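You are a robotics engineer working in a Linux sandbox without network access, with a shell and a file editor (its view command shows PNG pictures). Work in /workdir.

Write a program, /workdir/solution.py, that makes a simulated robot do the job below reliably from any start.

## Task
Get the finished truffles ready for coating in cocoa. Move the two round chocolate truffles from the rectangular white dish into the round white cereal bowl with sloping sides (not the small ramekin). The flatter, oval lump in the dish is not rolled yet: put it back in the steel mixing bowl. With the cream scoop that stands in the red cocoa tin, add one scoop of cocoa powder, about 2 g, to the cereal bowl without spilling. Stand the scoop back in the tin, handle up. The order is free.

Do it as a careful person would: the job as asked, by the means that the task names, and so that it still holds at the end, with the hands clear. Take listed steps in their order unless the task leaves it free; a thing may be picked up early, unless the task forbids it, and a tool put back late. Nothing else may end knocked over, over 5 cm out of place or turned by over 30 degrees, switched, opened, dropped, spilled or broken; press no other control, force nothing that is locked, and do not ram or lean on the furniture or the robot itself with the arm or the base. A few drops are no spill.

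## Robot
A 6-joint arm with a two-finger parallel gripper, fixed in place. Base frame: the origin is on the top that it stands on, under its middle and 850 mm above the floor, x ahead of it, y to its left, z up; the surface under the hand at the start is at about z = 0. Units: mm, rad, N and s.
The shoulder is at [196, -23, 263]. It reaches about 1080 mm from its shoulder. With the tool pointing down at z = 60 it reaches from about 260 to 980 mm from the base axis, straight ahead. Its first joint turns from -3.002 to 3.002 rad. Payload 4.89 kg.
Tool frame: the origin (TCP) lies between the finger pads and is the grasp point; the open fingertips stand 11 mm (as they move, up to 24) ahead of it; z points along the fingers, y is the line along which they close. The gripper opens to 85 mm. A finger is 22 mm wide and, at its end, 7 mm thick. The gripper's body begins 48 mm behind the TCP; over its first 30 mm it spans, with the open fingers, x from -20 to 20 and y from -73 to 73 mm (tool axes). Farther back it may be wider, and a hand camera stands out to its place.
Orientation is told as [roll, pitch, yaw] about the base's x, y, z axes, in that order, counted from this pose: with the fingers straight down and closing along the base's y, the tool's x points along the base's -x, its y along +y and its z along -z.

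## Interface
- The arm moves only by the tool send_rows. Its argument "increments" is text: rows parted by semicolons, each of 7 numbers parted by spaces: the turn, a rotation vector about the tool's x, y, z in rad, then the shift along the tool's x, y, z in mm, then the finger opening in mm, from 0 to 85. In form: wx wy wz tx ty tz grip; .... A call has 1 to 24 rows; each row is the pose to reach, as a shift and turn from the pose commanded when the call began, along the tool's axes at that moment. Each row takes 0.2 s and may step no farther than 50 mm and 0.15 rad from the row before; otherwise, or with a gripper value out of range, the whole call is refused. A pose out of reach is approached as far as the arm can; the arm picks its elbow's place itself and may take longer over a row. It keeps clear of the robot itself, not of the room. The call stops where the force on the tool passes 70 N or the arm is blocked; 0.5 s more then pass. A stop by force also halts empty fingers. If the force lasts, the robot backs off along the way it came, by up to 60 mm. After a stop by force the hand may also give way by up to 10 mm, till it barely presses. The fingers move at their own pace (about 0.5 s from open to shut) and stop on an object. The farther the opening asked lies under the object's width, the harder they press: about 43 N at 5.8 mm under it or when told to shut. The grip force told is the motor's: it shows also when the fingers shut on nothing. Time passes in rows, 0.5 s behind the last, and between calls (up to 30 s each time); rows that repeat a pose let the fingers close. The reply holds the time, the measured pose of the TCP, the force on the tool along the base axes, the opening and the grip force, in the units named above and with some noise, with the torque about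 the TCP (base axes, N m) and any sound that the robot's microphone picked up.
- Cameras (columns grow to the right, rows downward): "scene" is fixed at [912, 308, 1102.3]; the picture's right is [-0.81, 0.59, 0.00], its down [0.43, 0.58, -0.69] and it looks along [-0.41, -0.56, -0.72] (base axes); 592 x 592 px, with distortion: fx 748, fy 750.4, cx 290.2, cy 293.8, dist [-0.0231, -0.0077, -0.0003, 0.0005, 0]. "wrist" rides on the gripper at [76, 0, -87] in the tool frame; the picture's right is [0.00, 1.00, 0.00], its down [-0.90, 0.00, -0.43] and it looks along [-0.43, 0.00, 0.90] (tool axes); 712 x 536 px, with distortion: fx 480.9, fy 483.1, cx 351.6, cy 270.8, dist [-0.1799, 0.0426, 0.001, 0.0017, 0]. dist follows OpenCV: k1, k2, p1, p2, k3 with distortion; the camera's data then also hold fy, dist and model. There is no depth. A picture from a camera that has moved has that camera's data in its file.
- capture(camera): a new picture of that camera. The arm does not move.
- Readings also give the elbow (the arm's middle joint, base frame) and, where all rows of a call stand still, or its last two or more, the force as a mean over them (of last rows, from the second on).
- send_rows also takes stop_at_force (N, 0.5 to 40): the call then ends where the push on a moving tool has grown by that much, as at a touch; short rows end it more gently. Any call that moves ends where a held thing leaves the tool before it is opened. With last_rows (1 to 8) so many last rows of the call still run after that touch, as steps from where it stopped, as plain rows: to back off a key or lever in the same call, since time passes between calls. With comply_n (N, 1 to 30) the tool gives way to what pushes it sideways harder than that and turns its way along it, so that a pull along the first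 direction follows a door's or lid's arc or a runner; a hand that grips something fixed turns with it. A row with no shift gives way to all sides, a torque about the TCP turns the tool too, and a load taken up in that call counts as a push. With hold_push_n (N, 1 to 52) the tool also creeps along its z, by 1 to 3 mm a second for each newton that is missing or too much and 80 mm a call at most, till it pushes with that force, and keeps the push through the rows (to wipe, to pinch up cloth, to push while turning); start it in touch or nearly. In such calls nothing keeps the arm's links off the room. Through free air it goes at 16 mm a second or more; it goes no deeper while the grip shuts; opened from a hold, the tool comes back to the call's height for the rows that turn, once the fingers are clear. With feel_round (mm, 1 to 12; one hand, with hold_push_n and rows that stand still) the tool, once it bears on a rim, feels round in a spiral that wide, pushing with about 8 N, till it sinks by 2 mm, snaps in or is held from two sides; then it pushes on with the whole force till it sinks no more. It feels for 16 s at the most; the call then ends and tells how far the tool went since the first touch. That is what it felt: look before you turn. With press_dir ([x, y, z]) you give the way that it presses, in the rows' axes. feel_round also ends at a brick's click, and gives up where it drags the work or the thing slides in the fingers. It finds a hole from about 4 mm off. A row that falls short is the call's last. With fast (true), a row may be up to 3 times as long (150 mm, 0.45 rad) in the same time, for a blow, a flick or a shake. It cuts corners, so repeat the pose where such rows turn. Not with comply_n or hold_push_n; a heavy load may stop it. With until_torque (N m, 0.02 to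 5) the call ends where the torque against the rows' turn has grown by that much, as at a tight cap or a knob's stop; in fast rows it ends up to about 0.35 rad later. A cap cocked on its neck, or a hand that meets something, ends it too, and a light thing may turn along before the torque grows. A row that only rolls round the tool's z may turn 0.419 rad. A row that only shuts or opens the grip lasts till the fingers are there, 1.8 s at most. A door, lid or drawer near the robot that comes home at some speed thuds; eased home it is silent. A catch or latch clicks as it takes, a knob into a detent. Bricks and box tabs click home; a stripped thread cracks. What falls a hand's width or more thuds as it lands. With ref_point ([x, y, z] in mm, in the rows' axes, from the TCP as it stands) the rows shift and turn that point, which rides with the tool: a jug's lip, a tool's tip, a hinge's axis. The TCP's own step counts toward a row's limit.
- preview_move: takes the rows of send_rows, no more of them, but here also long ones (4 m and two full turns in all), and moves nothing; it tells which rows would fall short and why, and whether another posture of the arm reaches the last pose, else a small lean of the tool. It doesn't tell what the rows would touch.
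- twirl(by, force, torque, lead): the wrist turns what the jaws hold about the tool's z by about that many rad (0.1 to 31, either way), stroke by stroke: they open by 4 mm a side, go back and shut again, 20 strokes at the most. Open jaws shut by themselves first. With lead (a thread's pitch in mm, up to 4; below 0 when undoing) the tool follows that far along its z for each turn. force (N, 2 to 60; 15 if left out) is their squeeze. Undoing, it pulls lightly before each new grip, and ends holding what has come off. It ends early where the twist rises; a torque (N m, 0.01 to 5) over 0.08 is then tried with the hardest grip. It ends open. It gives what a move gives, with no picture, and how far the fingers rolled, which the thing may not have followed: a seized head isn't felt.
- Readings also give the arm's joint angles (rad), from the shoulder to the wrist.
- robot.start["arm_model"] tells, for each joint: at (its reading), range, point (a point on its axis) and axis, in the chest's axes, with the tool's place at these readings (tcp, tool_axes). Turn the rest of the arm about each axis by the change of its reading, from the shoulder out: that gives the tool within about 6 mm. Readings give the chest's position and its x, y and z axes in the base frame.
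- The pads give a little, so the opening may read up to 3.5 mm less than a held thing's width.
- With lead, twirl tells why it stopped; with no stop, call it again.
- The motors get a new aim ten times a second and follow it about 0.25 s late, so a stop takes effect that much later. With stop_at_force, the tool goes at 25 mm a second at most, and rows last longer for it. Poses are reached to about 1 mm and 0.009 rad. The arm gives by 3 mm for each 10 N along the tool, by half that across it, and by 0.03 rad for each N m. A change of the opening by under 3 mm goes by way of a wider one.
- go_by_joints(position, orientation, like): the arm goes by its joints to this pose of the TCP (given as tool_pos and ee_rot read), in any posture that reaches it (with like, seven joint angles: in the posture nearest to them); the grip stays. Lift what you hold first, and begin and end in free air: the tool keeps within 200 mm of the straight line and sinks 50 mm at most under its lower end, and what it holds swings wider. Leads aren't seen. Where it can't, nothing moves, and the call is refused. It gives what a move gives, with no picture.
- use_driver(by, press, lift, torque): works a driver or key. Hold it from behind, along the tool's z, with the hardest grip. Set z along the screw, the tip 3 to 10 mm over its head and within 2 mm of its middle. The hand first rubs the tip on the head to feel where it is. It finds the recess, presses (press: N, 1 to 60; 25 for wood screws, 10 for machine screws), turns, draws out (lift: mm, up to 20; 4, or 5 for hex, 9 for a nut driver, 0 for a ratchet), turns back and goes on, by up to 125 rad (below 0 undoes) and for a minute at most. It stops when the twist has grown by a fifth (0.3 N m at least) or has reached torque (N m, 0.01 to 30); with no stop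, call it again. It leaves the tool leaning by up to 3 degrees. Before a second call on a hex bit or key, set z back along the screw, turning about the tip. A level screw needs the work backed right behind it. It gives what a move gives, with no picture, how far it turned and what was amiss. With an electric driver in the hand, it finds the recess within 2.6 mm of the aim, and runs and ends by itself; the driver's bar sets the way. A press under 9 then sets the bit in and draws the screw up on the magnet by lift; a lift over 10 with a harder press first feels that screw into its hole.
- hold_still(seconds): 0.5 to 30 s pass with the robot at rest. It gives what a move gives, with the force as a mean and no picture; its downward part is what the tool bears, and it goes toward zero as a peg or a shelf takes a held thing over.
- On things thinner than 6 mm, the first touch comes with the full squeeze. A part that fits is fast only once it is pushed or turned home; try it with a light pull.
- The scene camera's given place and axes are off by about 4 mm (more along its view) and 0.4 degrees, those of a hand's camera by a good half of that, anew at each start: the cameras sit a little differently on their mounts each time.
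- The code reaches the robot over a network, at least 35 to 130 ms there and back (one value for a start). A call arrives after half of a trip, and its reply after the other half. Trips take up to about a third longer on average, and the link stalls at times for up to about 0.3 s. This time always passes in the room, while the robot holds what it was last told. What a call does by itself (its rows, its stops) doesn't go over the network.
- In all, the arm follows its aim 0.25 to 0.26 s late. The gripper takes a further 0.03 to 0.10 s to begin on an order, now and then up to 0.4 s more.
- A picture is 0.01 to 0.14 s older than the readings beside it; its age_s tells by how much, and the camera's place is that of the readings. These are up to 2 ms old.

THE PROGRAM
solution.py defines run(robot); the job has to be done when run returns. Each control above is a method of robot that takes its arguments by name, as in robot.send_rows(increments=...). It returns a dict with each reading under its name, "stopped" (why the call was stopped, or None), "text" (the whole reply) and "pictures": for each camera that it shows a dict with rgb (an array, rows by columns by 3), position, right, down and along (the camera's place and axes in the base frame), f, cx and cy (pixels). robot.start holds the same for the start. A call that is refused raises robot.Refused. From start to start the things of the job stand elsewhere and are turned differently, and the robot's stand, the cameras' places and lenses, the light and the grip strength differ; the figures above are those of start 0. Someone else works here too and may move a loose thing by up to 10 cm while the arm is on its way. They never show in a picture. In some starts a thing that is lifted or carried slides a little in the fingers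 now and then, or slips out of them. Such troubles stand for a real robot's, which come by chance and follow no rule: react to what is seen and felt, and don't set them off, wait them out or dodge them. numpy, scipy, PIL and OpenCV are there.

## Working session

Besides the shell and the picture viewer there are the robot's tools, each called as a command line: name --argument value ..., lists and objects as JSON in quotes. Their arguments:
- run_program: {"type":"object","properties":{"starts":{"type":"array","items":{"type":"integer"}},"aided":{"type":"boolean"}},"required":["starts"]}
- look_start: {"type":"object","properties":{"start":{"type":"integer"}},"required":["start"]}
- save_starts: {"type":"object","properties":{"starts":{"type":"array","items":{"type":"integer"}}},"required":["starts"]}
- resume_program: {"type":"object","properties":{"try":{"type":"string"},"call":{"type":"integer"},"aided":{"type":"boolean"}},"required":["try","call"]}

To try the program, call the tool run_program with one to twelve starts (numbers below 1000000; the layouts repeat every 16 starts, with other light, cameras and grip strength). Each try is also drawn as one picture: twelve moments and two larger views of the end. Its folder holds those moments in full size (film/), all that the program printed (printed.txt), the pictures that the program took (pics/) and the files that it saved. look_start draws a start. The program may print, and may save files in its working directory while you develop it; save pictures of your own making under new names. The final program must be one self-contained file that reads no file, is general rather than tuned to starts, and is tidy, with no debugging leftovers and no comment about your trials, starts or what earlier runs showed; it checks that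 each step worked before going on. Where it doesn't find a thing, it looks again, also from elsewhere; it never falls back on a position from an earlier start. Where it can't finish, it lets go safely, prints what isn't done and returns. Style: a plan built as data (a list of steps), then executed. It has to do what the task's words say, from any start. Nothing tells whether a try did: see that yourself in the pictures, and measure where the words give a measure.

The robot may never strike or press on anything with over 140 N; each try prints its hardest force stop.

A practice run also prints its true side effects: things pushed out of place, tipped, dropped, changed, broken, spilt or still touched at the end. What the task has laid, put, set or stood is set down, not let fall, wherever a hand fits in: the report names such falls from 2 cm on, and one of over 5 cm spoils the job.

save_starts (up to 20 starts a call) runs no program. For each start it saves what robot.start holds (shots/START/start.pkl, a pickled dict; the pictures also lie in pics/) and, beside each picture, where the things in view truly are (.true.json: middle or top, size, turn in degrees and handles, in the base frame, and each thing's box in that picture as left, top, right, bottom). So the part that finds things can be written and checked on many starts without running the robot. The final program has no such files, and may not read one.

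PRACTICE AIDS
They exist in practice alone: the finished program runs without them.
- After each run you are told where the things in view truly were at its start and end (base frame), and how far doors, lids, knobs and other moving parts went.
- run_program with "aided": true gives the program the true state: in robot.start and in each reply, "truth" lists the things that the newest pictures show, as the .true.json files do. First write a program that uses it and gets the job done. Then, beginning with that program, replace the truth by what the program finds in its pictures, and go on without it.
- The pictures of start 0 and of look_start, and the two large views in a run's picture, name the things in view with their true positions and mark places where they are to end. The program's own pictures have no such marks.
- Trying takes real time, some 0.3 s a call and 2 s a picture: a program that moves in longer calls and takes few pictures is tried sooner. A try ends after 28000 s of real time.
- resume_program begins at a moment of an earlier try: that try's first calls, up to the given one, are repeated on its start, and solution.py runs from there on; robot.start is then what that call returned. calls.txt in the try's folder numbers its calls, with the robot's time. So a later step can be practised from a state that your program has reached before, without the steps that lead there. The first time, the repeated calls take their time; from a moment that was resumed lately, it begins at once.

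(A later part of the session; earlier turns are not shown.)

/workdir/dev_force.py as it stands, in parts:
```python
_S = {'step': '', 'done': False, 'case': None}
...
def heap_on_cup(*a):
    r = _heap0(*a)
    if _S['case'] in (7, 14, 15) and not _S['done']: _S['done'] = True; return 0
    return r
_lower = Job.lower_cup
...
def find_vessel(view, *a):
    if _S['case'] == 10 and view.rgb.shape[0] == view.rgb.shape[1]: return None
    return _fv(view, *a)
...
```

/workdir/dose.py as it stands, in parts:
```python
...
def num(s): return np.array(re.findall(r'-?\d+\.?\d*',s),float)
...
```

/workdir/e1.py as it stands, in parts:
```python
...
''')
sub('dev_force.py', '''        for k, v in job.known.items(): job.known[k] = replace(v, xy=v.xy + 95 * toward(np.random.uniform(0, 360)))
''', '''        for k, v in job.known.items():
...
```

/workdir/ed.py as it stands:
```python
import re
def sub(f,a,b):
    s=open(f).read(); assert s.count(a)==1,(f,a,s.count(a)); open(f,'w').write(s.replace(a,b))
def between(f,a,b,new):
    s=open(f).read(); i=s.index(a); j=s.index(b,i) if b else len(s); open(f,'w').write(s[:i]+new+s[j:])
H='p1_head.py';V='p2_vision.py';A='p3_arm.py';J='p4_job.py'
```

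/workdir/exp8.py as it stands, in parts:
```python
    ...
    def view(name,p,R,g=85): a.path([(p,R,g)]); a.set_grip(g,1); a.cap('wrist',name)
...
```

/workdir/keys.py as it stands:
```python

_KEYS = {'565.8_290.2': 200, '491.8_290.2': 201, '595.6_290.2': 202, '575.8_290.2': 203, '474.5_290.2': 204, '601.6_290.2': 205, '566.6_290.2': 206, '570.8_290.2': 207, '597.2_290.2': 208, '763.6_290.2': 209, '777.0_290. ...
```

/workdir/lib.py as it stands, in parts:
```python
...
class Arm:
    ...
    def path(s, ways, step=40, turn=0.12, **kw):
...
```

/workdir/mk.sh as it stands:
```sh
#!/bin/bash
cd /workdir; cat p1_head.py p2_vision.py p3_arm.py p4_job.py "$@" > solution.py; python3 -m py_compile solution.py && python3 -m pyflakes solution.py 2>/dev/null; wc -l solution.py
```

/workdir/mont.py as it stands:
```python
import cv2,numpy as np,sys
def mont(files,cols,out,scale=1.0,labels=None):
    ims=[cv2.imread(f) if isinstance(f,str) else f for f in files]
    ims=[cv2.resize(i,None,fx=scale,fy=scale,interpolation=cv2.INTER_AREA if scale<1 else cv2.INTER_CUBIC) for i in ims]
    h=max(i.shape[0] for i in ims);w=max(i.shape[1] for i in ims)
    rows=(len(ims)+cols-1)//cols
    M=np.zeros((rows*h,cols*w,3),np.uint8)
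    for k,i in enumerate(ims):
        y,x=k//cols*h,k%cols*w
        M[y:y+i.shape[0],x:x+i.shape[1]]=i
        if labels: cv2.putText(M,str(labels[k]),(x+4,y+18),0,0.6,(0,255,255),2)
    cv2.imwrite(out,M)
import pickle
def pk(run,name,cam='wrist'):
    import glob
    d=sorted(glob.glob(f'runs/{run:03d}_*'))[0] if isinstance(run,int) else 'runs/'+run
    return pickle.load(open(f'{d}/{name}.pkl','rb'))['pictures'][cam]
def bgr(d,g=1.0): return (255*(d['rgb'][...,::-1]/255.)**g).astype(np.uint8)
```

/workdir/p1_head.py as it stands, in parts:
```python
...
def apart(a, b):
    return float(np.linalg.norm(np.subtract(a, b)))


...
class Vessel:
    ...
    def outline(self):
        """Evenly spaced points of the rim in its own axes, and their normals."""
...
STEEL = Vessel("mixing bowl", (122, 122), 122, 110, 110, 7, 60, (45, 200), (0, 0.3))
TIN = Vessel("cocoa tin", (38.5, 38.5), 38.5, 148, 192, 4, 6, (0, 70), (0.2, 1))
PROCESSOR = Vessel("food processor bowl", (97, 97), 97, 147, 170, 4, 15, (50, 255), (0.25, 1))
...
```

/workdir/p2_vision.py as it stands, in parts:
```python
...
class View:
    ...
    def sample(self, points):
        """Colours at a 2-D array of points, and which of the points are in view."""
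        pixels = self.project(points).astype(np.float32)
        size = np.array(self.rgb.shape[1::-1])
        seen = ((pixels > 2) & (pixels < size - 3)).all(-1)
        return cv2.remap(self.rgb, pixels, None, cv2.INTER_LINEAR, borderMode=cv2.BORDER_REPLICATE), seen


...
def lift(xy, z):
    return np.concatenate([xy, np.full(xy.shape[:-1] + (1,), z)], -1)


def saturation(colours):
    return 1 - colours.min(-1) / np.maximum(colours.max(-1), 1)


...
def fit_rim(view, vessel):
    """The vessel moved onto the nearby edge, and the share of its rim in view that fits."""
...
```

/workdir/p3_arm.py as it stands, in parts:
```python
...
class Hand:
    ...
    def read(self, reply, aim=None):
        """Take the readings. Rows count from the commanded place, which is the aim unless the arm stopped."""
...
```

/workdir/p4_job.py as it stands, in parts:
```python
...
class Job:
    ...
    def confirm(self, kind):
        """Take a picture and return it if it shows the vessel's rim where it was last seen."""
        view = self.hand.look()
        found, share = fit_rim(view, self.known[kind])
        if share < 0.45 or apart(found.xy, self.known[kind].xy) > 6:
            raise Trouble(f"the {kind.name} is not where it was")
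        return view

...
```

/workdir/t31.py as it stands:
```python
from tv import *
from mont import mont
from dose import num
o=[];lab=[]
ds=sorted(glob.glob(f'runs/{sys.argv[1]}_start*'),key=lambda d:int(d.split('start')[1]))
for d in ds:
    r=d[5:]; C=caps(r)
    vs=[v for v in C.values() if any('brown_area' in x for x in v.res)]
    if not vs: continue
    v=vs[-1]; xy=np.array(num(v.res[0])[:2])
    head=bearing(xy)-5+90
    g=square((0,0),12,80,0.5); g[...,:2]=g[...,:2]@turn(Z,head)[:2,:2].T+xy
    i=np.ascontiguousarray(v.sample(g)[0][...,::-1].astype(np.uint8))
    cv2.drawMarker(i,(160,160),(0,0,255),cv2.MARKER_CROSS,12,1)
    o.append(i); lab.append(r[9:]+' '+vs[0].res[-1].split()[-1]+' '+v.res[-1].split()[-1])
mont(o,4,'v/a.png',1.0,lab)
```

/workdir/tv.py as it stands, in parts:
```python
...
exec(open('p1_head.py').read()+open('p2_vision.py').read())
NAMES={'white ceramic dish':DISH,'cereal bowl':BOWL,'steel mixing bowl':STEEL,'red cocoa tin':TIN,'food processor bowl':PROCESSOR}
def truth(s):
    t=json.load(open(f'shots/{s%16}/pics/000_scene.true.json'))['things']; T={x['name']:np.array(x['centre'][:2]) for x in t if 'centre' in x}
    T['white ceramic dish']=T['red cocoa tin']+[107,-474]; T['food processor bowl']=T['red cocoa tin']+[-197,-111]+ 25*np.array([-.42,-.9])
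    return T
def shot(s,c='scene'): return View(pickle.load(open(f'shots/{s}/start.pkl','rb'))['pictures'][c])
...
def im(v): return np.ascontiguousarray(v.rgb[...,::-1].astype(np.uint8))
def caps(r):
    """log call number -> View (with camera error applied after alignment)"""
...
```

```bash
cd /workdir && awk '/== stand the scoop/{f=1} f' runs/038_start211/log.txt | cut -c1-170 | head -150
```

```text
== stand the scoop back in the tin
153 261.7 [441.5, -246.2, 341.8] [ 29.9   0.3 -88.7] c 0.0 w 8.2 28.8 F [-0.7, 0.5, -0.4] rows 17  
154 capture wrist
    find_vessel None
155 263.1 [441.4, -246.3, 340.9] [ 29.9   0.3 -88.7] c 0.0 w 8.2 28.6 F [0.8, -0.2, -0.4] rows 3  
156 capture wrist
    find_vessel None
157 268.2 [557.2, -376.8, 338.3] [30.   0.4 -0.1] c 0.0 w 8.2 28.5 F [-0.1, -0.2, 1.0] rows 22  
158 capture scene
    find_vessel cocoa tin [ 822.3 -204. ] s1.025
159 274.2 [738.2, -206.0, 339.8] [ 30.3   0.5 -88.8] c 0.0 w 8.2 28.6 F [0.2, 0.0, 0.1] rows 22  
160 capture wrist
    find_vessel None
161 279.8 [420.4, -343.9, 341.2] [ 29.9   0.4 -88.8] c 0.0 w 8.2 28.8 F [0.0, -0.5, -0.6] rows 24  
162 284.8 [107.6, -477.9, 340.1] [ 30.1   0.4 -88.8] c 0.0 w 8.2 29.2 F [-0.7, -0.6, 0.2] rows 24  
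163 285.6 [107.8, -477.8, 340.2] [ 30.1   0.3 -88.8] c 0.0 w 8.2 29.0 F [-0.5, 0.6, -0.6] rows 6  
164 capture wrist
    find_vessel cocoa tin [ 250.  -521.3] s0.902
165 287.8 [166.3, -523.7, 339.1] [ 30.1   0.3 -88.8] c 0.0 w 8.2 29.1 F [-0.3, -1.2, -0.1] rows 7  
166 capture wrist
    find_vessel cocoa tin [ 266.4 -537.1] s0.947
167 289.9 [215.2, -530.5, 335.9] [ 14.9   0.  -89.2] c 0.0 w 8.2 28.6 F [0.2, -0.1, 0.0] rows 7  
168 capture wrist
    confirm cocoa tin [-1.6  1.8] 0.52
    find_cup None
169 291.3 [215.2, -530.5, 336.0] [ 14.9   0.  -89.2] c 0.0 w 8.2 29.2 F [0.6, 0.4, -0.4] rows 3  
170 292.7 [214.5, -530.8, 355.6] [ 14.8   0.4 -89.2] c 0.0 w 8.2 28.9 F [-0.6, -0.2, -0.8] rows 4  
171 294.5 [183.6, -538.8, 339.0] [ 30.2   0.2 -88.8] c 0.0 w 8.2 29.0 F [0.7, -0.1, -0.6] rows 6  
172 capture wrist
    find_vessel cocoa tin [ 270.6 -540.9] s0.961
173 296.7 [220.2, -532.3, 336.3] [ 14.9   0.3 -88.8] c 0.0 w 8.2 29.2 F [-0.6, -0.1, 0.4] rows 7  
174 capture wrist
    confirm cocoa tin [-2.4 -1.4] 0.5
    find_cup [ -1.     3.11 162.06]
    heap_on_cup 29.0
175 298.3 [229.6, -541.4, 332.6] [ 14.3   0.6 -88.8] c 0.0 w 8.2 28.7 F [-0.3, -0.2, 0.3] rows 4  
176 302.1 [234.3, -541.4, 266.9] [ 13.9   0.  -89.3] c 0.0 w 8.2 29.3 F [-1.5, -0.5, -0.4] rows 16 3 
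177 capture wrist
    confirm cocoa tin [-3.4  0.8] 0.56
178 305.9 [234.8, -541.4, 203.0] [ 14.3   0.  -89.1] c 0.0 w 8.2 28.4 F [0.2, -0.7, 1.0] rows 20 3 stopped in row 15: the force on the tool changed by as much as was aske
179 capture wrist
    confirm cocoa tin [-4.9  1.7] 0.58
180 307.4 [234.7, -540.6, 203.0] [ 13.6   0.4 -89.1] c 30.0 w 30.2 0.1 F [-0.6, 0.0, 0.4] rows 3  
181 309.6 [216.7, -543.0, 276.0] [ 13.7   0.4 -89.1] c 30.0 w 30.2 0.3 F [-0.4, 0.3, -0.1] rows 8  
182 311.2 [216.7, -543.0, 275.9] [ 13.6   0.4 -89.1] c 85.0 w 85.1 0.1 F [-0.2, 0.5, -0.7] rows 3  
183 313.0 [266.3, -553.4, 267.4] [   0.2    0.1 -108.1] c 85.0 w 85.1 0.1 F [-0.3, 0.2, -0.7] rows 6  
184 capture wrist
    find_vessel None
185 314.8 [273.7, -527.9, 360.0] [   0.2    0.1 -108.6] c 85.0 w 85.1 0.1 F [-0.1, 0.4, 0.5] rows 5  
186 capture wrist
    find_vessel None
187 318.9 [557.2, -293.6, 374.9] [-0.2  0.1  0.2] c 85.0 w 85.1 0.0 F [1.4, 0.2, 0.5] rows 17  
188 capture scene
    find_vessel cocoa tin [ 824.4 -203.9] s1.006
189 322.5 [819.4, -198.6, 339.4] [  0.1  -0.1 -59. ] c 85.0 w 85.1 0.0 F [-0.6, 0.1, -1.1] rows 10  
190 capture wrist
    find_vessel None
191 327.1 [136.2, -487.3, 380.8] [  -0.2    0.  -121.2] c 85.0 w 85.1 0.0 F [0.0, -1.0, 0.0] rows 19  
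192 capture wrist
    find_vessel cocoa tin [ 291.  -532.7] s0.974
193 329.1 [296.1, -512.3, 380.7] [   0.     0.1 -106. ] c 85.0 w 85.1 0.0 F [0.6, -0.6, 0.4] rows 6  
194 capture wrist
    find_vessel None
195 331.0 [330.8, -383.3, 380.3] [ -0.1   0.2 -96.2] c 85.0 w 85.1 0.0 F [-1.0, -0.6, -0.9] rows 6  
196 capture wrist
    find_vessel cocoa tin [ 338.5 -500.4] s0.971
197 332.8 [340.6, -481.2, 381.0] [  -0.1    0.  -100.8] c 85.0 w 85.1 0.0 F [-0.5, -0.1, -0.2] rows 5  
198 capture wrist
    find_vessel None
199 335.4 [464.3, -210.3, 380.5] [  0.1  -0.3 -71.2] c 85.0 w 85.1 0.0 F [-0.1, -0.4, 0.5] rows 9  
200 capture wrist
    find_vessel None
201 337.5 [506.2, 6.3, 379.6] [  0.    0.3 -46.1] c 85.0 w 85.1 0.0 F [-0.6, 0.3, 0.8] rows 7  
202 capture wrist
    find_vessel None
203 339.7 [454.9, 219.7, 377.5] [ -0.1  -0.3 -20.8] c 85.0 w 85.1 0.1 F [0.2, -0.2, 0.2] rows 7  
204 capture wrist
    find_vessel None
205 341.9 [320.4, 390.8, 378.7] [0.2 0.  3.9] c 85.0 w 85.1 0.1 F [-0.9, 0.2, 0.5] rows 7  
206 capture wrist
    find_vessel None
207 344.2 [561.9, 489.5, 380.2] [ 0.   0.  -4.9] c 85.0 w 85.1 0.1 F [0.0, 0.4, 1.3] rows 8  
208 capture wrist
    find_vessel None
209 346.6 [697.0, 267.1, 381.2] [ -0.2   0.1 -25.1] c 85.0 w 85.1 0.1 F [-0.2, 0.5, -0.9] rows 8  
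210 capture wrist
    find_vessel cocoa tin [629.9 171.2] s0.938
211 348.4 [612.9, 181.2, 378.1] [  0.3  -0.1 -29.8] c 85.0 w 85.1 0.1 F [-0.7, 0.5, 0.2] rows 5  
212 capture wrist
    find_vessel None
213 350.9 [745.1, 14.9, 379.1] [  0.    0.  -44.8] c 85.0 w 85.1 0.1 F [-0.5, 0.6, 0.1] rows 7  
214 capture wrist
    find_vessel None
215 353.2 [704.0, -238.9, 379.8] [ -0.3   0.  -65.2] c 85.0 w 85.1 0.0 F [-0.3, 0.0, -0.7] rows 8  
216 capture wrist
    find_vessel None
217 355.6 [579.9, -470.4, 382.0] [  0.2   0.1 -84.8] c 85.0 w 85.1 0.0 F [0.0, 0.3, 0.7] rows 8  
218 capture wrist
    find_vessel cocoa tin [ 407.6 -525.1] s0.943
219 357.6 [411.7, -504.1, 381.3] [ -0.1  -0.1 -97.4] c 85.0 w 85.1 0.0 F [-0.1, 0.9, -0.3] rows 6  
220 capture wrist
    find_vessel None
221 359.5 [384.3, -641.2, 379.2] [   0.2    0.2 -105. ] c 85.0 w 85.1 0.0 F [-0.8, 0.2, -0.3] rows 6  
222 capture wrist
    find_vessel None
223 361.9 [142.9, -733.4, 380.0] [   0.     0.  -124.8] c 85.0 w 85.1 0.1 F [0.7, 0.2, -0.2] rows 8  
224 capture wrist
    find_vessel None
225 363.2 [143.1, -733.3, 380.1] [   0.     0.  -124.8] c 85.0 w 85.1 0.1 F [-0.5, 0.4, 0.6] rows 3  
226 364.4 [143.1, -733.3, 380.1] [   0.     0.  -124.8] c 85.0 w 85.1 0.1 F [-0.7, 0.4, 0.0] rows 3  
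227 365.9 [143.1, -733.3, 380.0] [   0.     0.  -124.8] c 50.0 w 50.4 0.1 F [-0.5, -0.6, -0.4] rows 3  
228 368.7 [407.6, -538.6, 267.8] [  0.1   0.1 -97.1] c 50.0 w 50.4 0.1 F [0.8, -0.1, 0.7] rows 10  
229 capture wrist
    find_vessel cocoa tin [ 374.8 -531.6] s0.911
230 370.0 [372.5, -544.8, 268.3] [  -0.2   -0.1 -100. ] c 50.0 w 50.4 0.0 F [0.8, -0.9, 0.3] rows 3  
231 capture wrist
    find_vessel cocoa tin [ 360.3 -533.4] s0.939
    find_ring [ 346.83 -512.71  162.54] -76.79 0.53
232 373.8 [327.5, -483.2, 254.6] [  0.    0.  -56.9] c 85.0 w 85.3 0.1 F [-0.6, -0.2, 0.0] rows 8  
233 capture wrist
    confirm cocoa tin [ 2.8 -1.4] 0.35
234 375.1 [327.5, -483.2, 254.6] [  0.    0.1 -56.9] c 85.0 w 85.3 0.1 F [0.4, 0.8, -0.2] rows 3  
235 376.3 [327.5, -483.2, 254.6] [  0.    0.1 -56.9] c 85.0 w 85.3 0.1 F [-0.2, 0.7, 0.4] rows 3  
236 377.9 [327.5, -483.2, 254.5] [  0.    0.1 -56.9] c 50.0 w 50.5 0.1 F [0.5, -0.1, 1.1] rows 3  
237 380.1 [358.5, -547.3, 268.2] [   0.     0.  -100.8] c 50.0 w 50.5 0.1 F [-0.1, -0.5, 0.4] rows 8  
238 capture wrist
    find_vessel None
239 381.9 [363.0, -520.2, 359.1] [   0.     0.  -100.8] c 50.0 w 50.5 0.1 F [-0.3, 0.9, -0.7] rows 5  
240 capture wrist
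    find_vessel None
241 385.9 [559.1, -293.8, 373.8] [ 0.   0.1 -0.3] c 50.0 w 50.5 0.1 F [-0.3, 0.4, 0.1] rows 16  
242 capture scene
    find_vessel cocoa tin [ 821.9 -204.3] s1.025
243 389.4 [819.4, -198.9, 341.6] [  0.1  -0.3 -58.8] c 50.0 w 50.5 0.1 F [-0.3, 0.8, -0.3] rows 10  
244 capture wrist
    find_vessel None
245 394.0 [133.9, -486.3, 381.4] [   0.3   -0.1 -121. ] c 50.0 w 50.5 0.0 F [0.2, 0.5, -0.7] rows 19  
246 capture wrist
    find_vessel cocoa tin [ 290.6 -534. ] s0.978
247 396.1 [295.8, -515.8, 378.1] [  -0.3    0.3 -106.6] c 50.0 w 50.5 0.0 F [-0.7, 0.3, 0.2] rows 6  
248 capture wrist
    find_vessel None
249 398.0 [331.1, -382.9, 380.4] [ -0.2   0.1 -95.8] c 50.0 w 50.5 0.1 F [-0.5, -0.2, -0.6] rows 6  
250 capture wrist
    find_vessel cocoa tin [ 338.3 -500.1] s0.966
251 399.8 [342.5, -481.2, 380.6] [   0.3    0.  -100.8] c 50.0 w 50.5 0.1 F [-0.2, 0.4, 0.8] rows 5  
252 capture wrist
    find_vessel None
253 402.4 [460.3, -209.8, 379.6] [ -0.2  -0.3 -71.5] c 50.0 w 50.5 0.0 F [0.4, -0.1, -0.2] rows 9  
254 capture wrist
```

View /workdir/runs/038_start211/film.png

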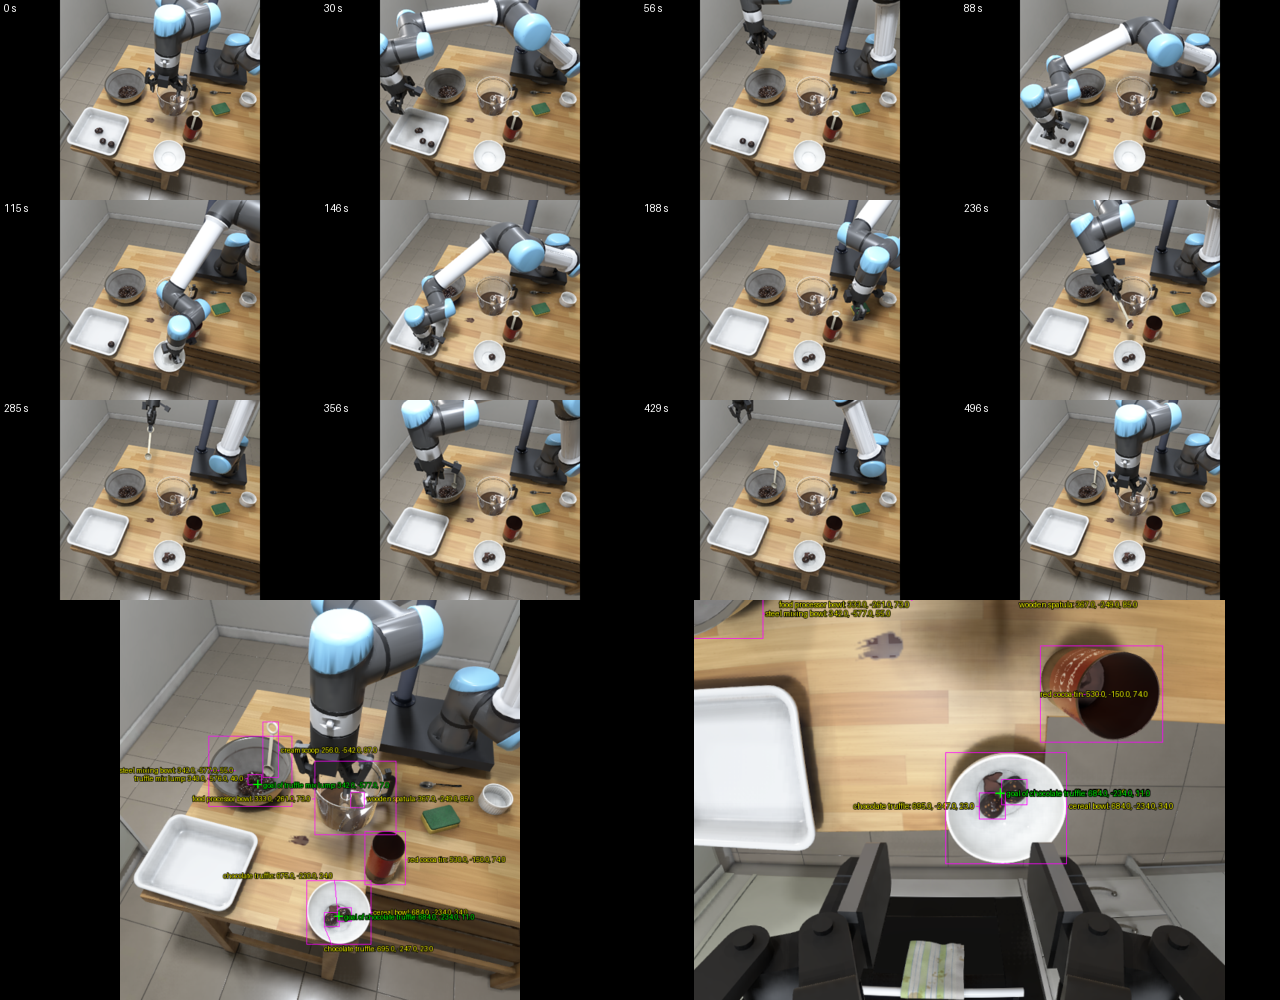

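```bash
cd /workdir && cat > t34.py <<'EOF'
import glob,re,numpy as np,collections
S=collections.defaultdict(list);C=collections.defaultdict(list)
for f in sorted(glob.glob('runs/03[78]_*/log.txt')+glob.glob('runs/022_*/log.txt')+glob.glob('runs/015_*/log.txt')):
    if '038_start211' in f: continue
    al=False;cam=''
    for l in open(f):
        if l.startswith('camera error'): al=True
        if ' capture ' in l: cam=l.split()[-1]
        m=re.match(r'\s+find_vessel (.*) \[.*\] s([\d.]+)',l)
        if m and cam=='wrist': S[m[1],al].append(float(m[2]))
        m=re.match(r'\s+confirm (.*) \[.*\] ([\d.]+)',l)
        if m: C[m[1]].append(float(m[2]))
for k,v in S.items(): print(k,len(v),np.percentile(v,[0,1,5,50,95,99,100]).round(3))
for k,v in C.items(): print(k,len(v),np.percentile(v,[0,0.5,1,2,5,50]).round(3))
EOF
python3 t34.py; python3 t31.py 038; grep -h -E "heap_on_cup|== add|== stand" runs/038_start{205,206,207,214,215}/log.txt | tr '\n' ' ' | sed 's/== add/\n/g; s/heap_on_cup//g'
```

```text
('cereal bowl', False) 143 [0.964 0.965 0.973 0.992 1.017 1.019 1.02 ]
('dish', True) 204 [0.998 0.998 0.998 0.999 1.001 1.005 1.028]
('mixing bowl', True) 115 [0.926 0.938 0.943 0.969 0.996 1.003 1.004]
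('cereal bowl', True) 425 [0.996 0.997 0.999 1.    1.004 1.006 1.009]
('cocoa tin', True) 158 [0.95  0.971 0.983 0.999 1.009 1.011 1.019]
cereal bowl 330 [0.68  0.686 0.69  0.71  0.74  0.87 ]
cocoa tin 507 [0.32  0.82  0.82  0.831 0.88  0.96 ]

 a scoop of cocoa to the cereal bowl      134.75      166.0      178.75      188.5      199.5      207.5      174.25      181.0      7.0 == stand the scoop back in the tin      0.0 
 a scoop of cocoa to the cereal bowl      98.5      105.75      109.5      115.5      122.0      103.25      102.0      0.0 == stand the scoop back in the tin      0.0 
 a scoop of cocoa to the cereal bowl      213.75      209.5      4.0 == stand the scoop back in the tin      0.0 
 a scoop of cocoa to the cereal bowl      161.25      159.75      0.0 == stand the scoop back in the tin      0.0 
 a scoop of cocoa to the cereal bowl      171.5      177.0      0.0 == stand the scoop back in the tin      0.0 
```

View /workdir/v/a.png

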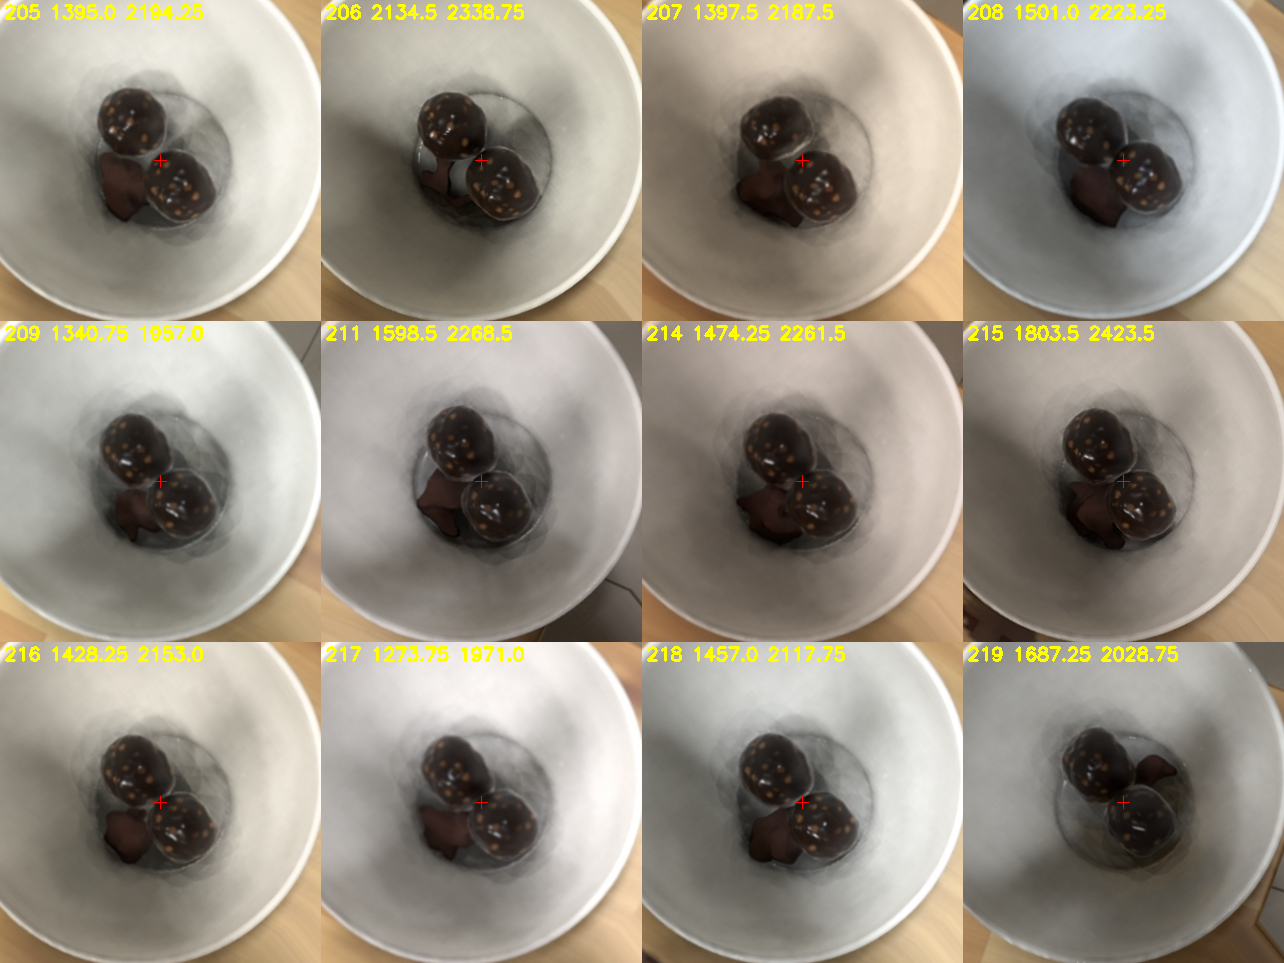

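```bash
cd /workdir && cat > t35.py <<'EOF'
from tv import *
from dose import num
from multiprocessing import Pool
def scene(s):
    v=shot(s); T=truth(s); f=find_vessel(v,TIN,T['red cocoa tin'],40)
    return -1 if f is None else round(fit_rim(v,f)[1],2)
def run(d):
    out=[]
    for n,v in caps(d[5:]).items():
        for x in v.res:
            if x.startswith('find_vessel cocoa tin'):
                xy=np.array(num(x)[:2]); f,sh=fit_rim(v,replace(TIN,xy=xy))
                out.append((d[5:],n,'w' if hasattr(v,'tcp') else 's',abs(xy[0]-530)<15,round(sh,2),round(f.scale,3)))
    return out
with Pool(8) as p:
    ss=sorted(int(d[6:]) for d in glob.glob('shots/*'))
    print(sorted(p.map(scene,ss)))
    R=sum(p.map(run,glob.glob('runs/03[78]_*')+glob.glob('runs/022_*')),[])
for c in 'ws':
    for t in (True,False):
        print(c,t,sorted((r[4],r[5]) for r in R if r[2]==c and r[3]==t)[:14 if t else 60])
EOF
python3 t35.py | sed 's/np.float64//g'
```

```text
[(0.76), (0.91), (0.92), (0.92), (0.93), (0.93), (0.94), (0.94), (0.94), (0.94), (0.94), (0.94), (0.95), (0.95), (0.95), (0.95), (0.95), (0.95), (0.95), (0.96), (0.96), (0.96), (0.96), (0.96), (0.97), (0.97), (0.97), (0.97), (0.97), (0.97), (0.97), (0.97), (0.98), (0.98), (0.98), (0.98), (0.98), (0.98), (0.98), (0.98), (0.98), (0.98), (0.99), (0.99), (0.99), (0.99), (0.99), (0.99), (0.99), (0.99), (0.99), (0.99), (1.0), (1.0), (1.0), (1.0)]
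w True [((0.88), (0.996)), ((0.88), (1.0)), ((0.88), (1.001)), ((0.89), (1.005)), ((0.89), (1.006)), ((0.9), (1.002)), ((0.91), (0.985)), ((0.91), (0.985)), ((0.91), (0.997)), ((0.91), (0.999)), ((0.91), (1.001)), ((0.91), (1.001)), ((0.91), (1.003)), ((0.91), (1.003))]
w False [((0.5), (0.943)), ((0.55), (0.96)), ((0.58), (1.02)), ((0.62), (0.941)), ((0.77), (0.939)), ((0.78), (0.948)), ((0.78), (0.97)), ((0.79), (0.945)), ((0.8), (0.937)), ((0.81), (0.967)), ((0.82), (0.919)), ((0.82), (0.952)), ((0.82), (0.971)), ((0.83), (0.914)), ((0.83), (0.966)), ((0.83), (0.98)), ((0.85), (0.944)), ((0.86), (0.979)), ((0.88), (0.906)), ((0.92), (1.012))]
s True []
s False [((0.72), (0.999)), ((0.78), (1.032)), ((0.81), (1.044)), ((0.83), (1.047))]
```

```bash
cd /workdir && cat > t36.py <<'EOF'
from tv import *
from mont import mont
C=caps('038_start211')
for n,xy in ((154,(520,-245)),(156,(520,-245)),(200,(464,-230)),(158,(530,-150))):
    f=find_vessel(C[n],TIN,np.array(xy,float),180); print(n,f and (f.xy,f.scale))
mont([im(C[n]) for n in (154,166,168,192)],2,'v/a.png',0.7,[154,166,168,192])
EOF
python3 t36.py; python3 - <<'EOF'
import re
exec(open('/workdir/t35.py').read().split('with Pool')[0].replace("from tv","import sys; sys.path.insert(0,'/workdir')\nfrom tv"))
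import os
for d in glob.glob('runs/03[78]_*')+glob.glob('runs/022_*'):
    for l in open(d+'/log.txt'):
        m=re.match(r'\s+find_vessel cocoa tin \[(.*)\] s([\d.]+)',l)
        if m and '038_start211' not in d and (abs(float(m[1].split()[0])-530)>15 or abs(float(m[2])-1)>0.025): print(d,l.strip())
EOF
```

```text
154 (array([ 530.00091694, -151.22662589]), np.float64(0.9849014459430198))
156 (array([ 529.92456616, -151.03735586]), np.float64(0.9847930649158008))
200 (array([ 529.28979659, -150.34535457]), np.float64(0.998242991815654))
158 (array([ 530.97466439, -153.62595406]), np.float64(0.9830375799547999))
runs/037_start306 find_vessel cocoa tin [540.7 -97.4] s0.941
runs/037_start310 find_vessel cocoa tin [535.4 -98.5] s0.939
runs/038_start215 find_vessel cocoa tin [ 532.7 -103.7] s0.975
runs/038_start217 find_vessel cocoa tin [544.1 -90.6] s0.971
runs/022_start213 find_vessel cocoa tin [537.7 -48.9] s0.947
runs/022_start215 find_vessel cocoa tin [ 532.7 -103.7] s0.975
runs/022_start212 find_vessel cocoa tin [513.8 -42.1] s0.991
runs/022_start210 find_vessel cocoa tin [ 327.9 -286.1] s1.019
runs/022_start210 find_vessel cocoa tin [ 314.1 -227.2] s0.950
runs/022_start210 find_vessel cocoa tin [ 308.4 -212.1] s0.959
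runs/022_start210 find_vessel cocoa tin [ 439.  -106.8] s1.010
```

View /workdir/v/a.png

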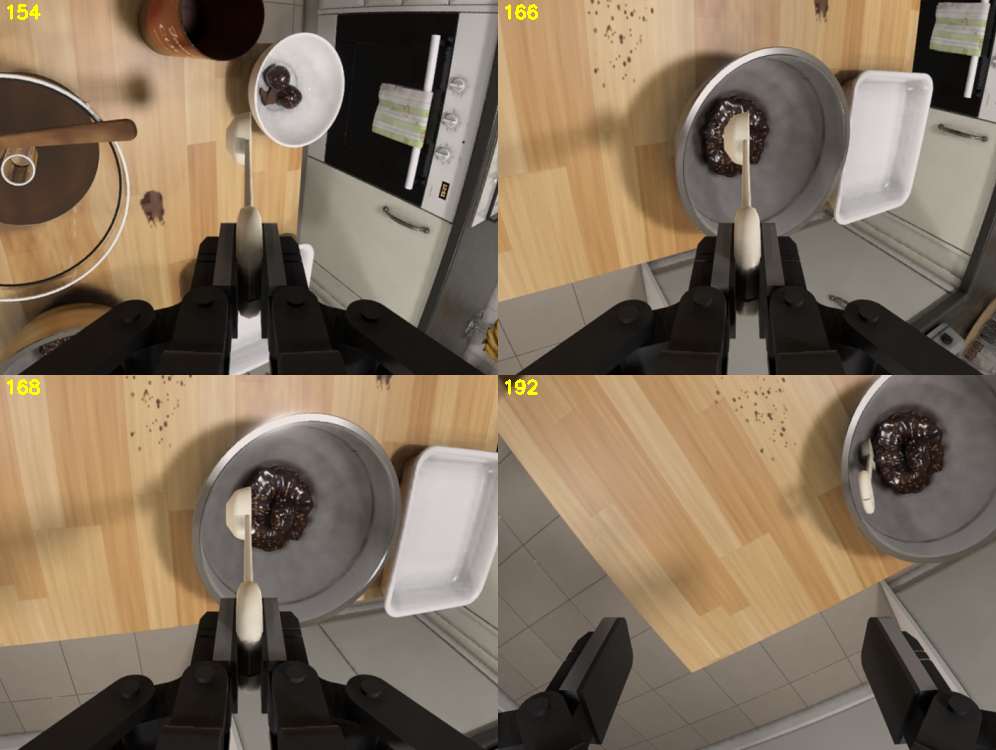

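```bash
cd /workdir && cat > t37.py <<'EOF'
from tv import *
from dose import num
from multiprocessing import Pool
def col(view,vessel):
    points = vessel.outline()[0]
    rings = vessel.xy + np.linspace(0.45, 0.85, 5)[:, None, None] * points
    colours, seen = view.sample(lift(rings, vessel.height))
    c=np.median(colours[seen],axis=0); return [c.max(),saturation(c)]
def scene(s):
    v=shot(s); T=truth(s); f=find_vessel(v,TIN,T['red cocoa tin'],40)
    return col(v,f)
def run(d):
    out=[]
    for n,v in caps(d[5:]).items():
        for x in v.res:
            if x.startswith('find_vessel cocoa tin'):
                xy=np.array(num(x)[:2])
                out.append([hasattr(v,'tcp'),abs(xy[0]-530)<20]+col(v,replace(TIN,xy=xy)))
    return out
np.set_printoptions(suppress=True,linewidth=150)
with Pool(8) as p:
    ss=sorted(int(d[6:]) for d in glob.glob('shots/*'))
    S=np.array(p.map(scene,ss))
    R=np.array(sum(p.map(run,glob.glob('runs/03[78]_*')+glob.glob('runs/022_*')+glob.glob('runs/015_*')),[]),float)
print('scene true',np.percentile(S,[0,5,50,100],axis=0).round(2).T)
W=R[(R[:,0]==1)&(R[:,1]==1)][:,2:]; print('wrist true',len(W),np.percentile(W,[0,2,5,50,100],axis=0).round(2).T)
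print('false',R[R[:,1]==0][:,[0,2,3]].round(2).T)
EOF
python3 t37.py
```

```text
scene true [[14.02 18.43 23.51 35.62]
 [ 0.41  0.51  0.63  0.81]]
wrist true 156 [[ 9.25 10.15 10.73 24.54 39.  ]
 [ 0.33  0.4   0.43  0.66  0.88]]
false [[ 0.    1.    1.    1.    0.    1.    1.    1.    1.    1.    1.    0.    1.    1.    1.    1.    0.    1.    1.    1.    1.    1.    1.    1.  ]
 [64.88 53.27 59.   64.29 64.98 46.15 51.   51.03 43.15 38.22 48.03 64.75 48.14 51.61 54.57 42.59 64.71 52.38 49.69 42.96 62.5  62.99 67.05 69.97]
 [ 0.23  0.32  0.34  0.32  0.22  0.34  0.34  0.39  0.35  0.36  0.32  0.23  0.36  0.34  0.35  0.33  0.23  0.34  0.33  0.36  0.36  0.34  0.34  0.68]]
```

```bash
cd /workdir && python3 - <<'EOF'
from ed import *
sub(H,'''148, 192, 4, 6, (0, 70), (0.2, 1))''','''148, 192, 4, 6, (0, 55), (0.25, 1))''')
sub(J,'''        if share < 0.45 or apart(found.xy, self.known[kind].xy) > 6:''','''        if share < (0.7 if kind is TIN else 0.45) or apart(found.xy, self.known[kind].xy) > 6:''')
sub('dev_force.py','''    if _S['case'] in (7, 14, 15) and not _S['done']: _S['done'] = True; return 0
''','''    _S['n'] = _S.get('n', 0) + 1
    if _S['case'] in (7, 14, 15, 16, 17, 18, 19) and _S['n'] <= 2: return 0
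''')
EOF
awk '/== put the lump/{f=1} /== move the first/{f=0} f' runs/038_start216/log.txt | cut -c1-200; awk '/== move the first/{f=1} /== move the second/{f=0} f' runs/038_start219/log.txt | cut -c1-200 | tail -42 | head -26
```

```text
== put the lump back in the mixing bowl
8 25.5 [629.0, -597.0, 301.6] [ -0.3   0.1 -89.6] c 85.0 w 85.1 0.1 F [-0.2, 0.2, 1.2] rows 10  
9 capture wrist
    find_vessel dish [ 637.8 -623. ] s1.000
    find_pieces ([ 684.3 -587.1] 32.6x30.8 a75 s0.30) ([ 632.9 -633.5] 43.6x29.5 a-70 s0.31) ([ 689.5 -536.9] 34.4x32.6 a58 s0.43)
10 28.7 [631.8, -632.4, 130.9] [  0.1   0.1 -70.1] c 45.5 w 45.1 0.1 F [0.0, -0.4, 0.4] rows 6  
11 capture wrist
    find_pieces ([ 633.2 -634.6] 44.2x30.1 a-72 s0.30)
12 30.2 [633.3, -634.3, 102.6] [  0.1   0.1 -70.1] c 45.5 w 45.1 0.0 F [0.3, -0.6, 0.4] rows 3  
13 32.8 [634.6, -635.5, 62.4] [  0.   -0.3 -69.8] c 45.5 w 45.1 0.1 F [-0.9, 0.6, -0.4] rows 10 4 
14 capture wrist
    piece_in_hand [-20.  61.]
15 35.3 [633.0, -634.0, 29.7] [  0.   -0.3 -69.8] c 45.5 w 45.1 0.0 F [0.2, -0.7, 0.2] rows 9 4 
16 capture wrist
    piece_in_hand [-12.  57.]
17 39.6 [633.0, -634.3, 29.1] [  0.   -0.3 -69.8] c 25.1 w 25.5 0.0 F [0.5, -0.5, -0.6] rows 15  
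18 41.8 [633.6, -635.2, 112.8] [  0.   -0.3 -69.8] c 25.1 w 25.5 0.2 F [0.5, -0.1, -0.1] rows 8  
19 capture wrist
    piece_in_hand None
20 43.1 [633.6, -635.2, 112.7] [  0.   -0.3 -69.8] c 25.1 w 25.5 0.1 F [0.4, 0.2, 0.2] rows 3  
21 44.5 [633.7, -635.1, 129.4] [  0.   -0.3 -69.8] c 25.1 w 25.5 0.1 F [0.3, 0.3, 0.3] rows 4  
22 capture wrist
    piece_in_hand None
23 46.0 [633.7, -635.0, 129.3] [  0.   -0.3 -69.8] c 50.0 w 50.4 0.0 F [0.8, 0.5, -0.4] rows 3  
24 48.0 [638.1, -597.4, 301.0] [ -0.1   0.1 -89.3] c 50.0 w 50.4 0.1 F [1.5, 0.4, -0.2] rows 7  
25 capture wrist
    find_vessel dish [ 637.7 -623.2] s0.999
    find_pieces ([ 683.9 -586.9] 32.5x30.9 a75 s0.30) ([ 689.3 -536.8] 34.5x32.7 a59 s0.43) ([ 633.2 -631. ] 43.1x23.7 a-66 s0.25)
26 51.9 [632.3, -632.4, 132.5] [ -0.2   0.3 -66. ] c 39.7 w 39.1 0.1 F [0.1, 0.8, -0.2] rows 9  
27 capture wrist
    find_pieces ([ 633.6 -632.7] 43.6x24.5 a-67 s0.29)
28 53.3 [633.8, -632.3, 102.6] [  0.3   0.  -66. ] c 39.7 w 39.1 0.0 F [-0.2, -0.1, 0.1] rows 3  
29 55.9 [634.4, -633.8, 64.4] [  0.   -0.4 -66. ] c 39.7 w 39.1 0.1 F [-0.5, 0.5, -0.2] rows 10 4 
30 capture wrist
    piece_in_hand [-19.  61.]
31 58.4 [634.4, -633.1, 29.7] [ -0.2   0.4 -66. ] c 39.7 w 39.1 0.0 F [0.3, 0.3, -0.2] rows 9 4 
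32 capture wrist
    piece_in_hand [-13.  56.]
33 63.3 [634.4, -633.2, 30.0] [ -0.2   0.3 -65.5] c 18.8 w 18.5 1.4 F [-0.2, 0.2, -0.1] rows 15  
34 65.4 [635.6, -632.9, 114.2] [ -0.2   0.4 -65.5] c 18.8 w 18.5 1.7 F [0.1, 0.0, -0.4] rows 8  
35 capture wrist
    piece_in_hand [-14.  61.]
36 69.8 [237.3, -604.6, 267.9] [   0.3    0.  -113.7] c 18.8 w 18.5 1.8 F [-0.1, 0.4, -0.6] rows 18  
37 capture wrist
    find_vessel mixing bowl [ 248.1 -612.6] s0.943
    piece_in_hand [-12.  61.]
38 71.7 [247.9, -612.3, 158.1] [  -0.4    0.  -113.7] c 18.8 w 18.5 1.7 F [-0.3, -0.3, -0.6] rows 6  
39 capture wrist
    piece_in_hand [-12.  61.]
40 77.2 [247.4, -612.3, 53.8] [   0.1    0.2 -113.7] c 18.8 w 18.5 1.4 F [0.1, 0.0, 1.1] rows 24 2.5 stopped in row 24: the force on the tool changed by as much as was asked; the commanded pose now li
41 78.6 [247.4, -612.3, 53.8] [   0.1    0.2 -113.7] c 29.5 w 29.8 0.1 F [-0.4, 0.1, -0.7] rows 3  
42 80.6 [247.4, -612.3, 94.2] [   0.1    0.2 -113.7] c 29.5 w 29.8 0.0 F [0.3, 0.5, -0.5] rows 7  
43 82.0 [247.9, -611.3, 169.7] [   0.1    0.2 -113.6] c 29.5 w 29.8 0.0 F [0.0, 0.1, -0.3] rows 4  
44 83.4 [247.8, -611.3, 169.6] [   0.1    0.2 -113.6] c 50.0 w 50.0 0.1 F [0.0, -0.1, 0.1] rows 3  
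45 85.0 [246.5, -613.9, 269.9] [   0.2    0.1 -113.1] c 50.0 w 50.0 0.0 F [0.9, 0.0, -1.0] rows 5  
46 capture wrist
    find_vessel mixing bowl [ 244.3 -613.6] s0.970
    piece_in_hand None
42 capture wrist
    piece_in_hand [-11.  52.]
43 85.5 [683.6, -488.2, 31.0] [  0.    0.6 -86.4] c 27.1 w 27.5 0.3 F [-0.4, -0.3, 0.1] rows 15  
44 87.7 [683.7, -488.8, 115.3] [  0.    0.6 -86.4] c 27.1 w 27.5 0.5 F [0.4, 0.3, 0.0] rows 8  
45 capture wrist
    piece_in_hand [-13.  39.]
46 90.4 [682.0, -271.9, 125.3] [ -0.1  -0.4 -65.2] c 27.1 w 27.5 0.8 F [0.6, 0.3, 0.1] rows 10  
47 capture wrist
    find_vessel cereal bowl [ 666.9 -244.3] s1.003
    find_pieces 
48 92.2 [661.3, -228.4, 124.4] [ -0.2  -0.1 -69.8] c 27.1 w 27.5 0.6 F [-1.1, -0.7, -0.3] rows 4  
49 capture wrist
    confirm cereal bowl [ 0.1 -0.2] 0.85
    piece_in_hand [-12.  40.]
50 94.9 [660.9, -228.2, 91.7] [  0.2   0.2 -69.8] c 27.1 w 27.5 0.5 F [0.7, 1.1, 2.8] rows 10 2 stopped in row 9: the force on the tool changed by as much as was asked; the commanded pose now lies on 
51 96.1 [660.8, -228.3, 91.7] [  0.2   0.2 -69.8] c 27.1 w 27.5 0.3 F [0.2, -0.3, 1.0] rows 3  
52 98.0 [661.5, -228.6, 129.4] [  0.2   0.2 -69.8] c 27.1 w 27.5 0.6 F [-0.5, 0.0, -0.3] rows 6  
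53 capture wrist
    piece_in_hand [-13.  40.]
54 99.6 [681.0, -273.6, 128.0] [  0.3   0.1 -65.2] c 27.1 w 27.5 0.4 F [-0.2, -0.1, 0.1] rows 4  
55 capture wrist
    find_vessel cereal bowl [ 660.3 -159.8] s1.009
56 101.4 [677.1, -186.7, 128.0] [ -0.2  -0.1 -58.7] c 27.1 w 27.5 0.5 F [0.3, -0.1, -0.3] rows 5  
57 capture wrist
    find_vessel cereal bowl [ 660.8 -160.4] s1.004
    find_pieces 
```

```bash
cd /workdir && ./mk.sh dev.py keys.py dev_force.py
```

```text
1229 solution.py
```

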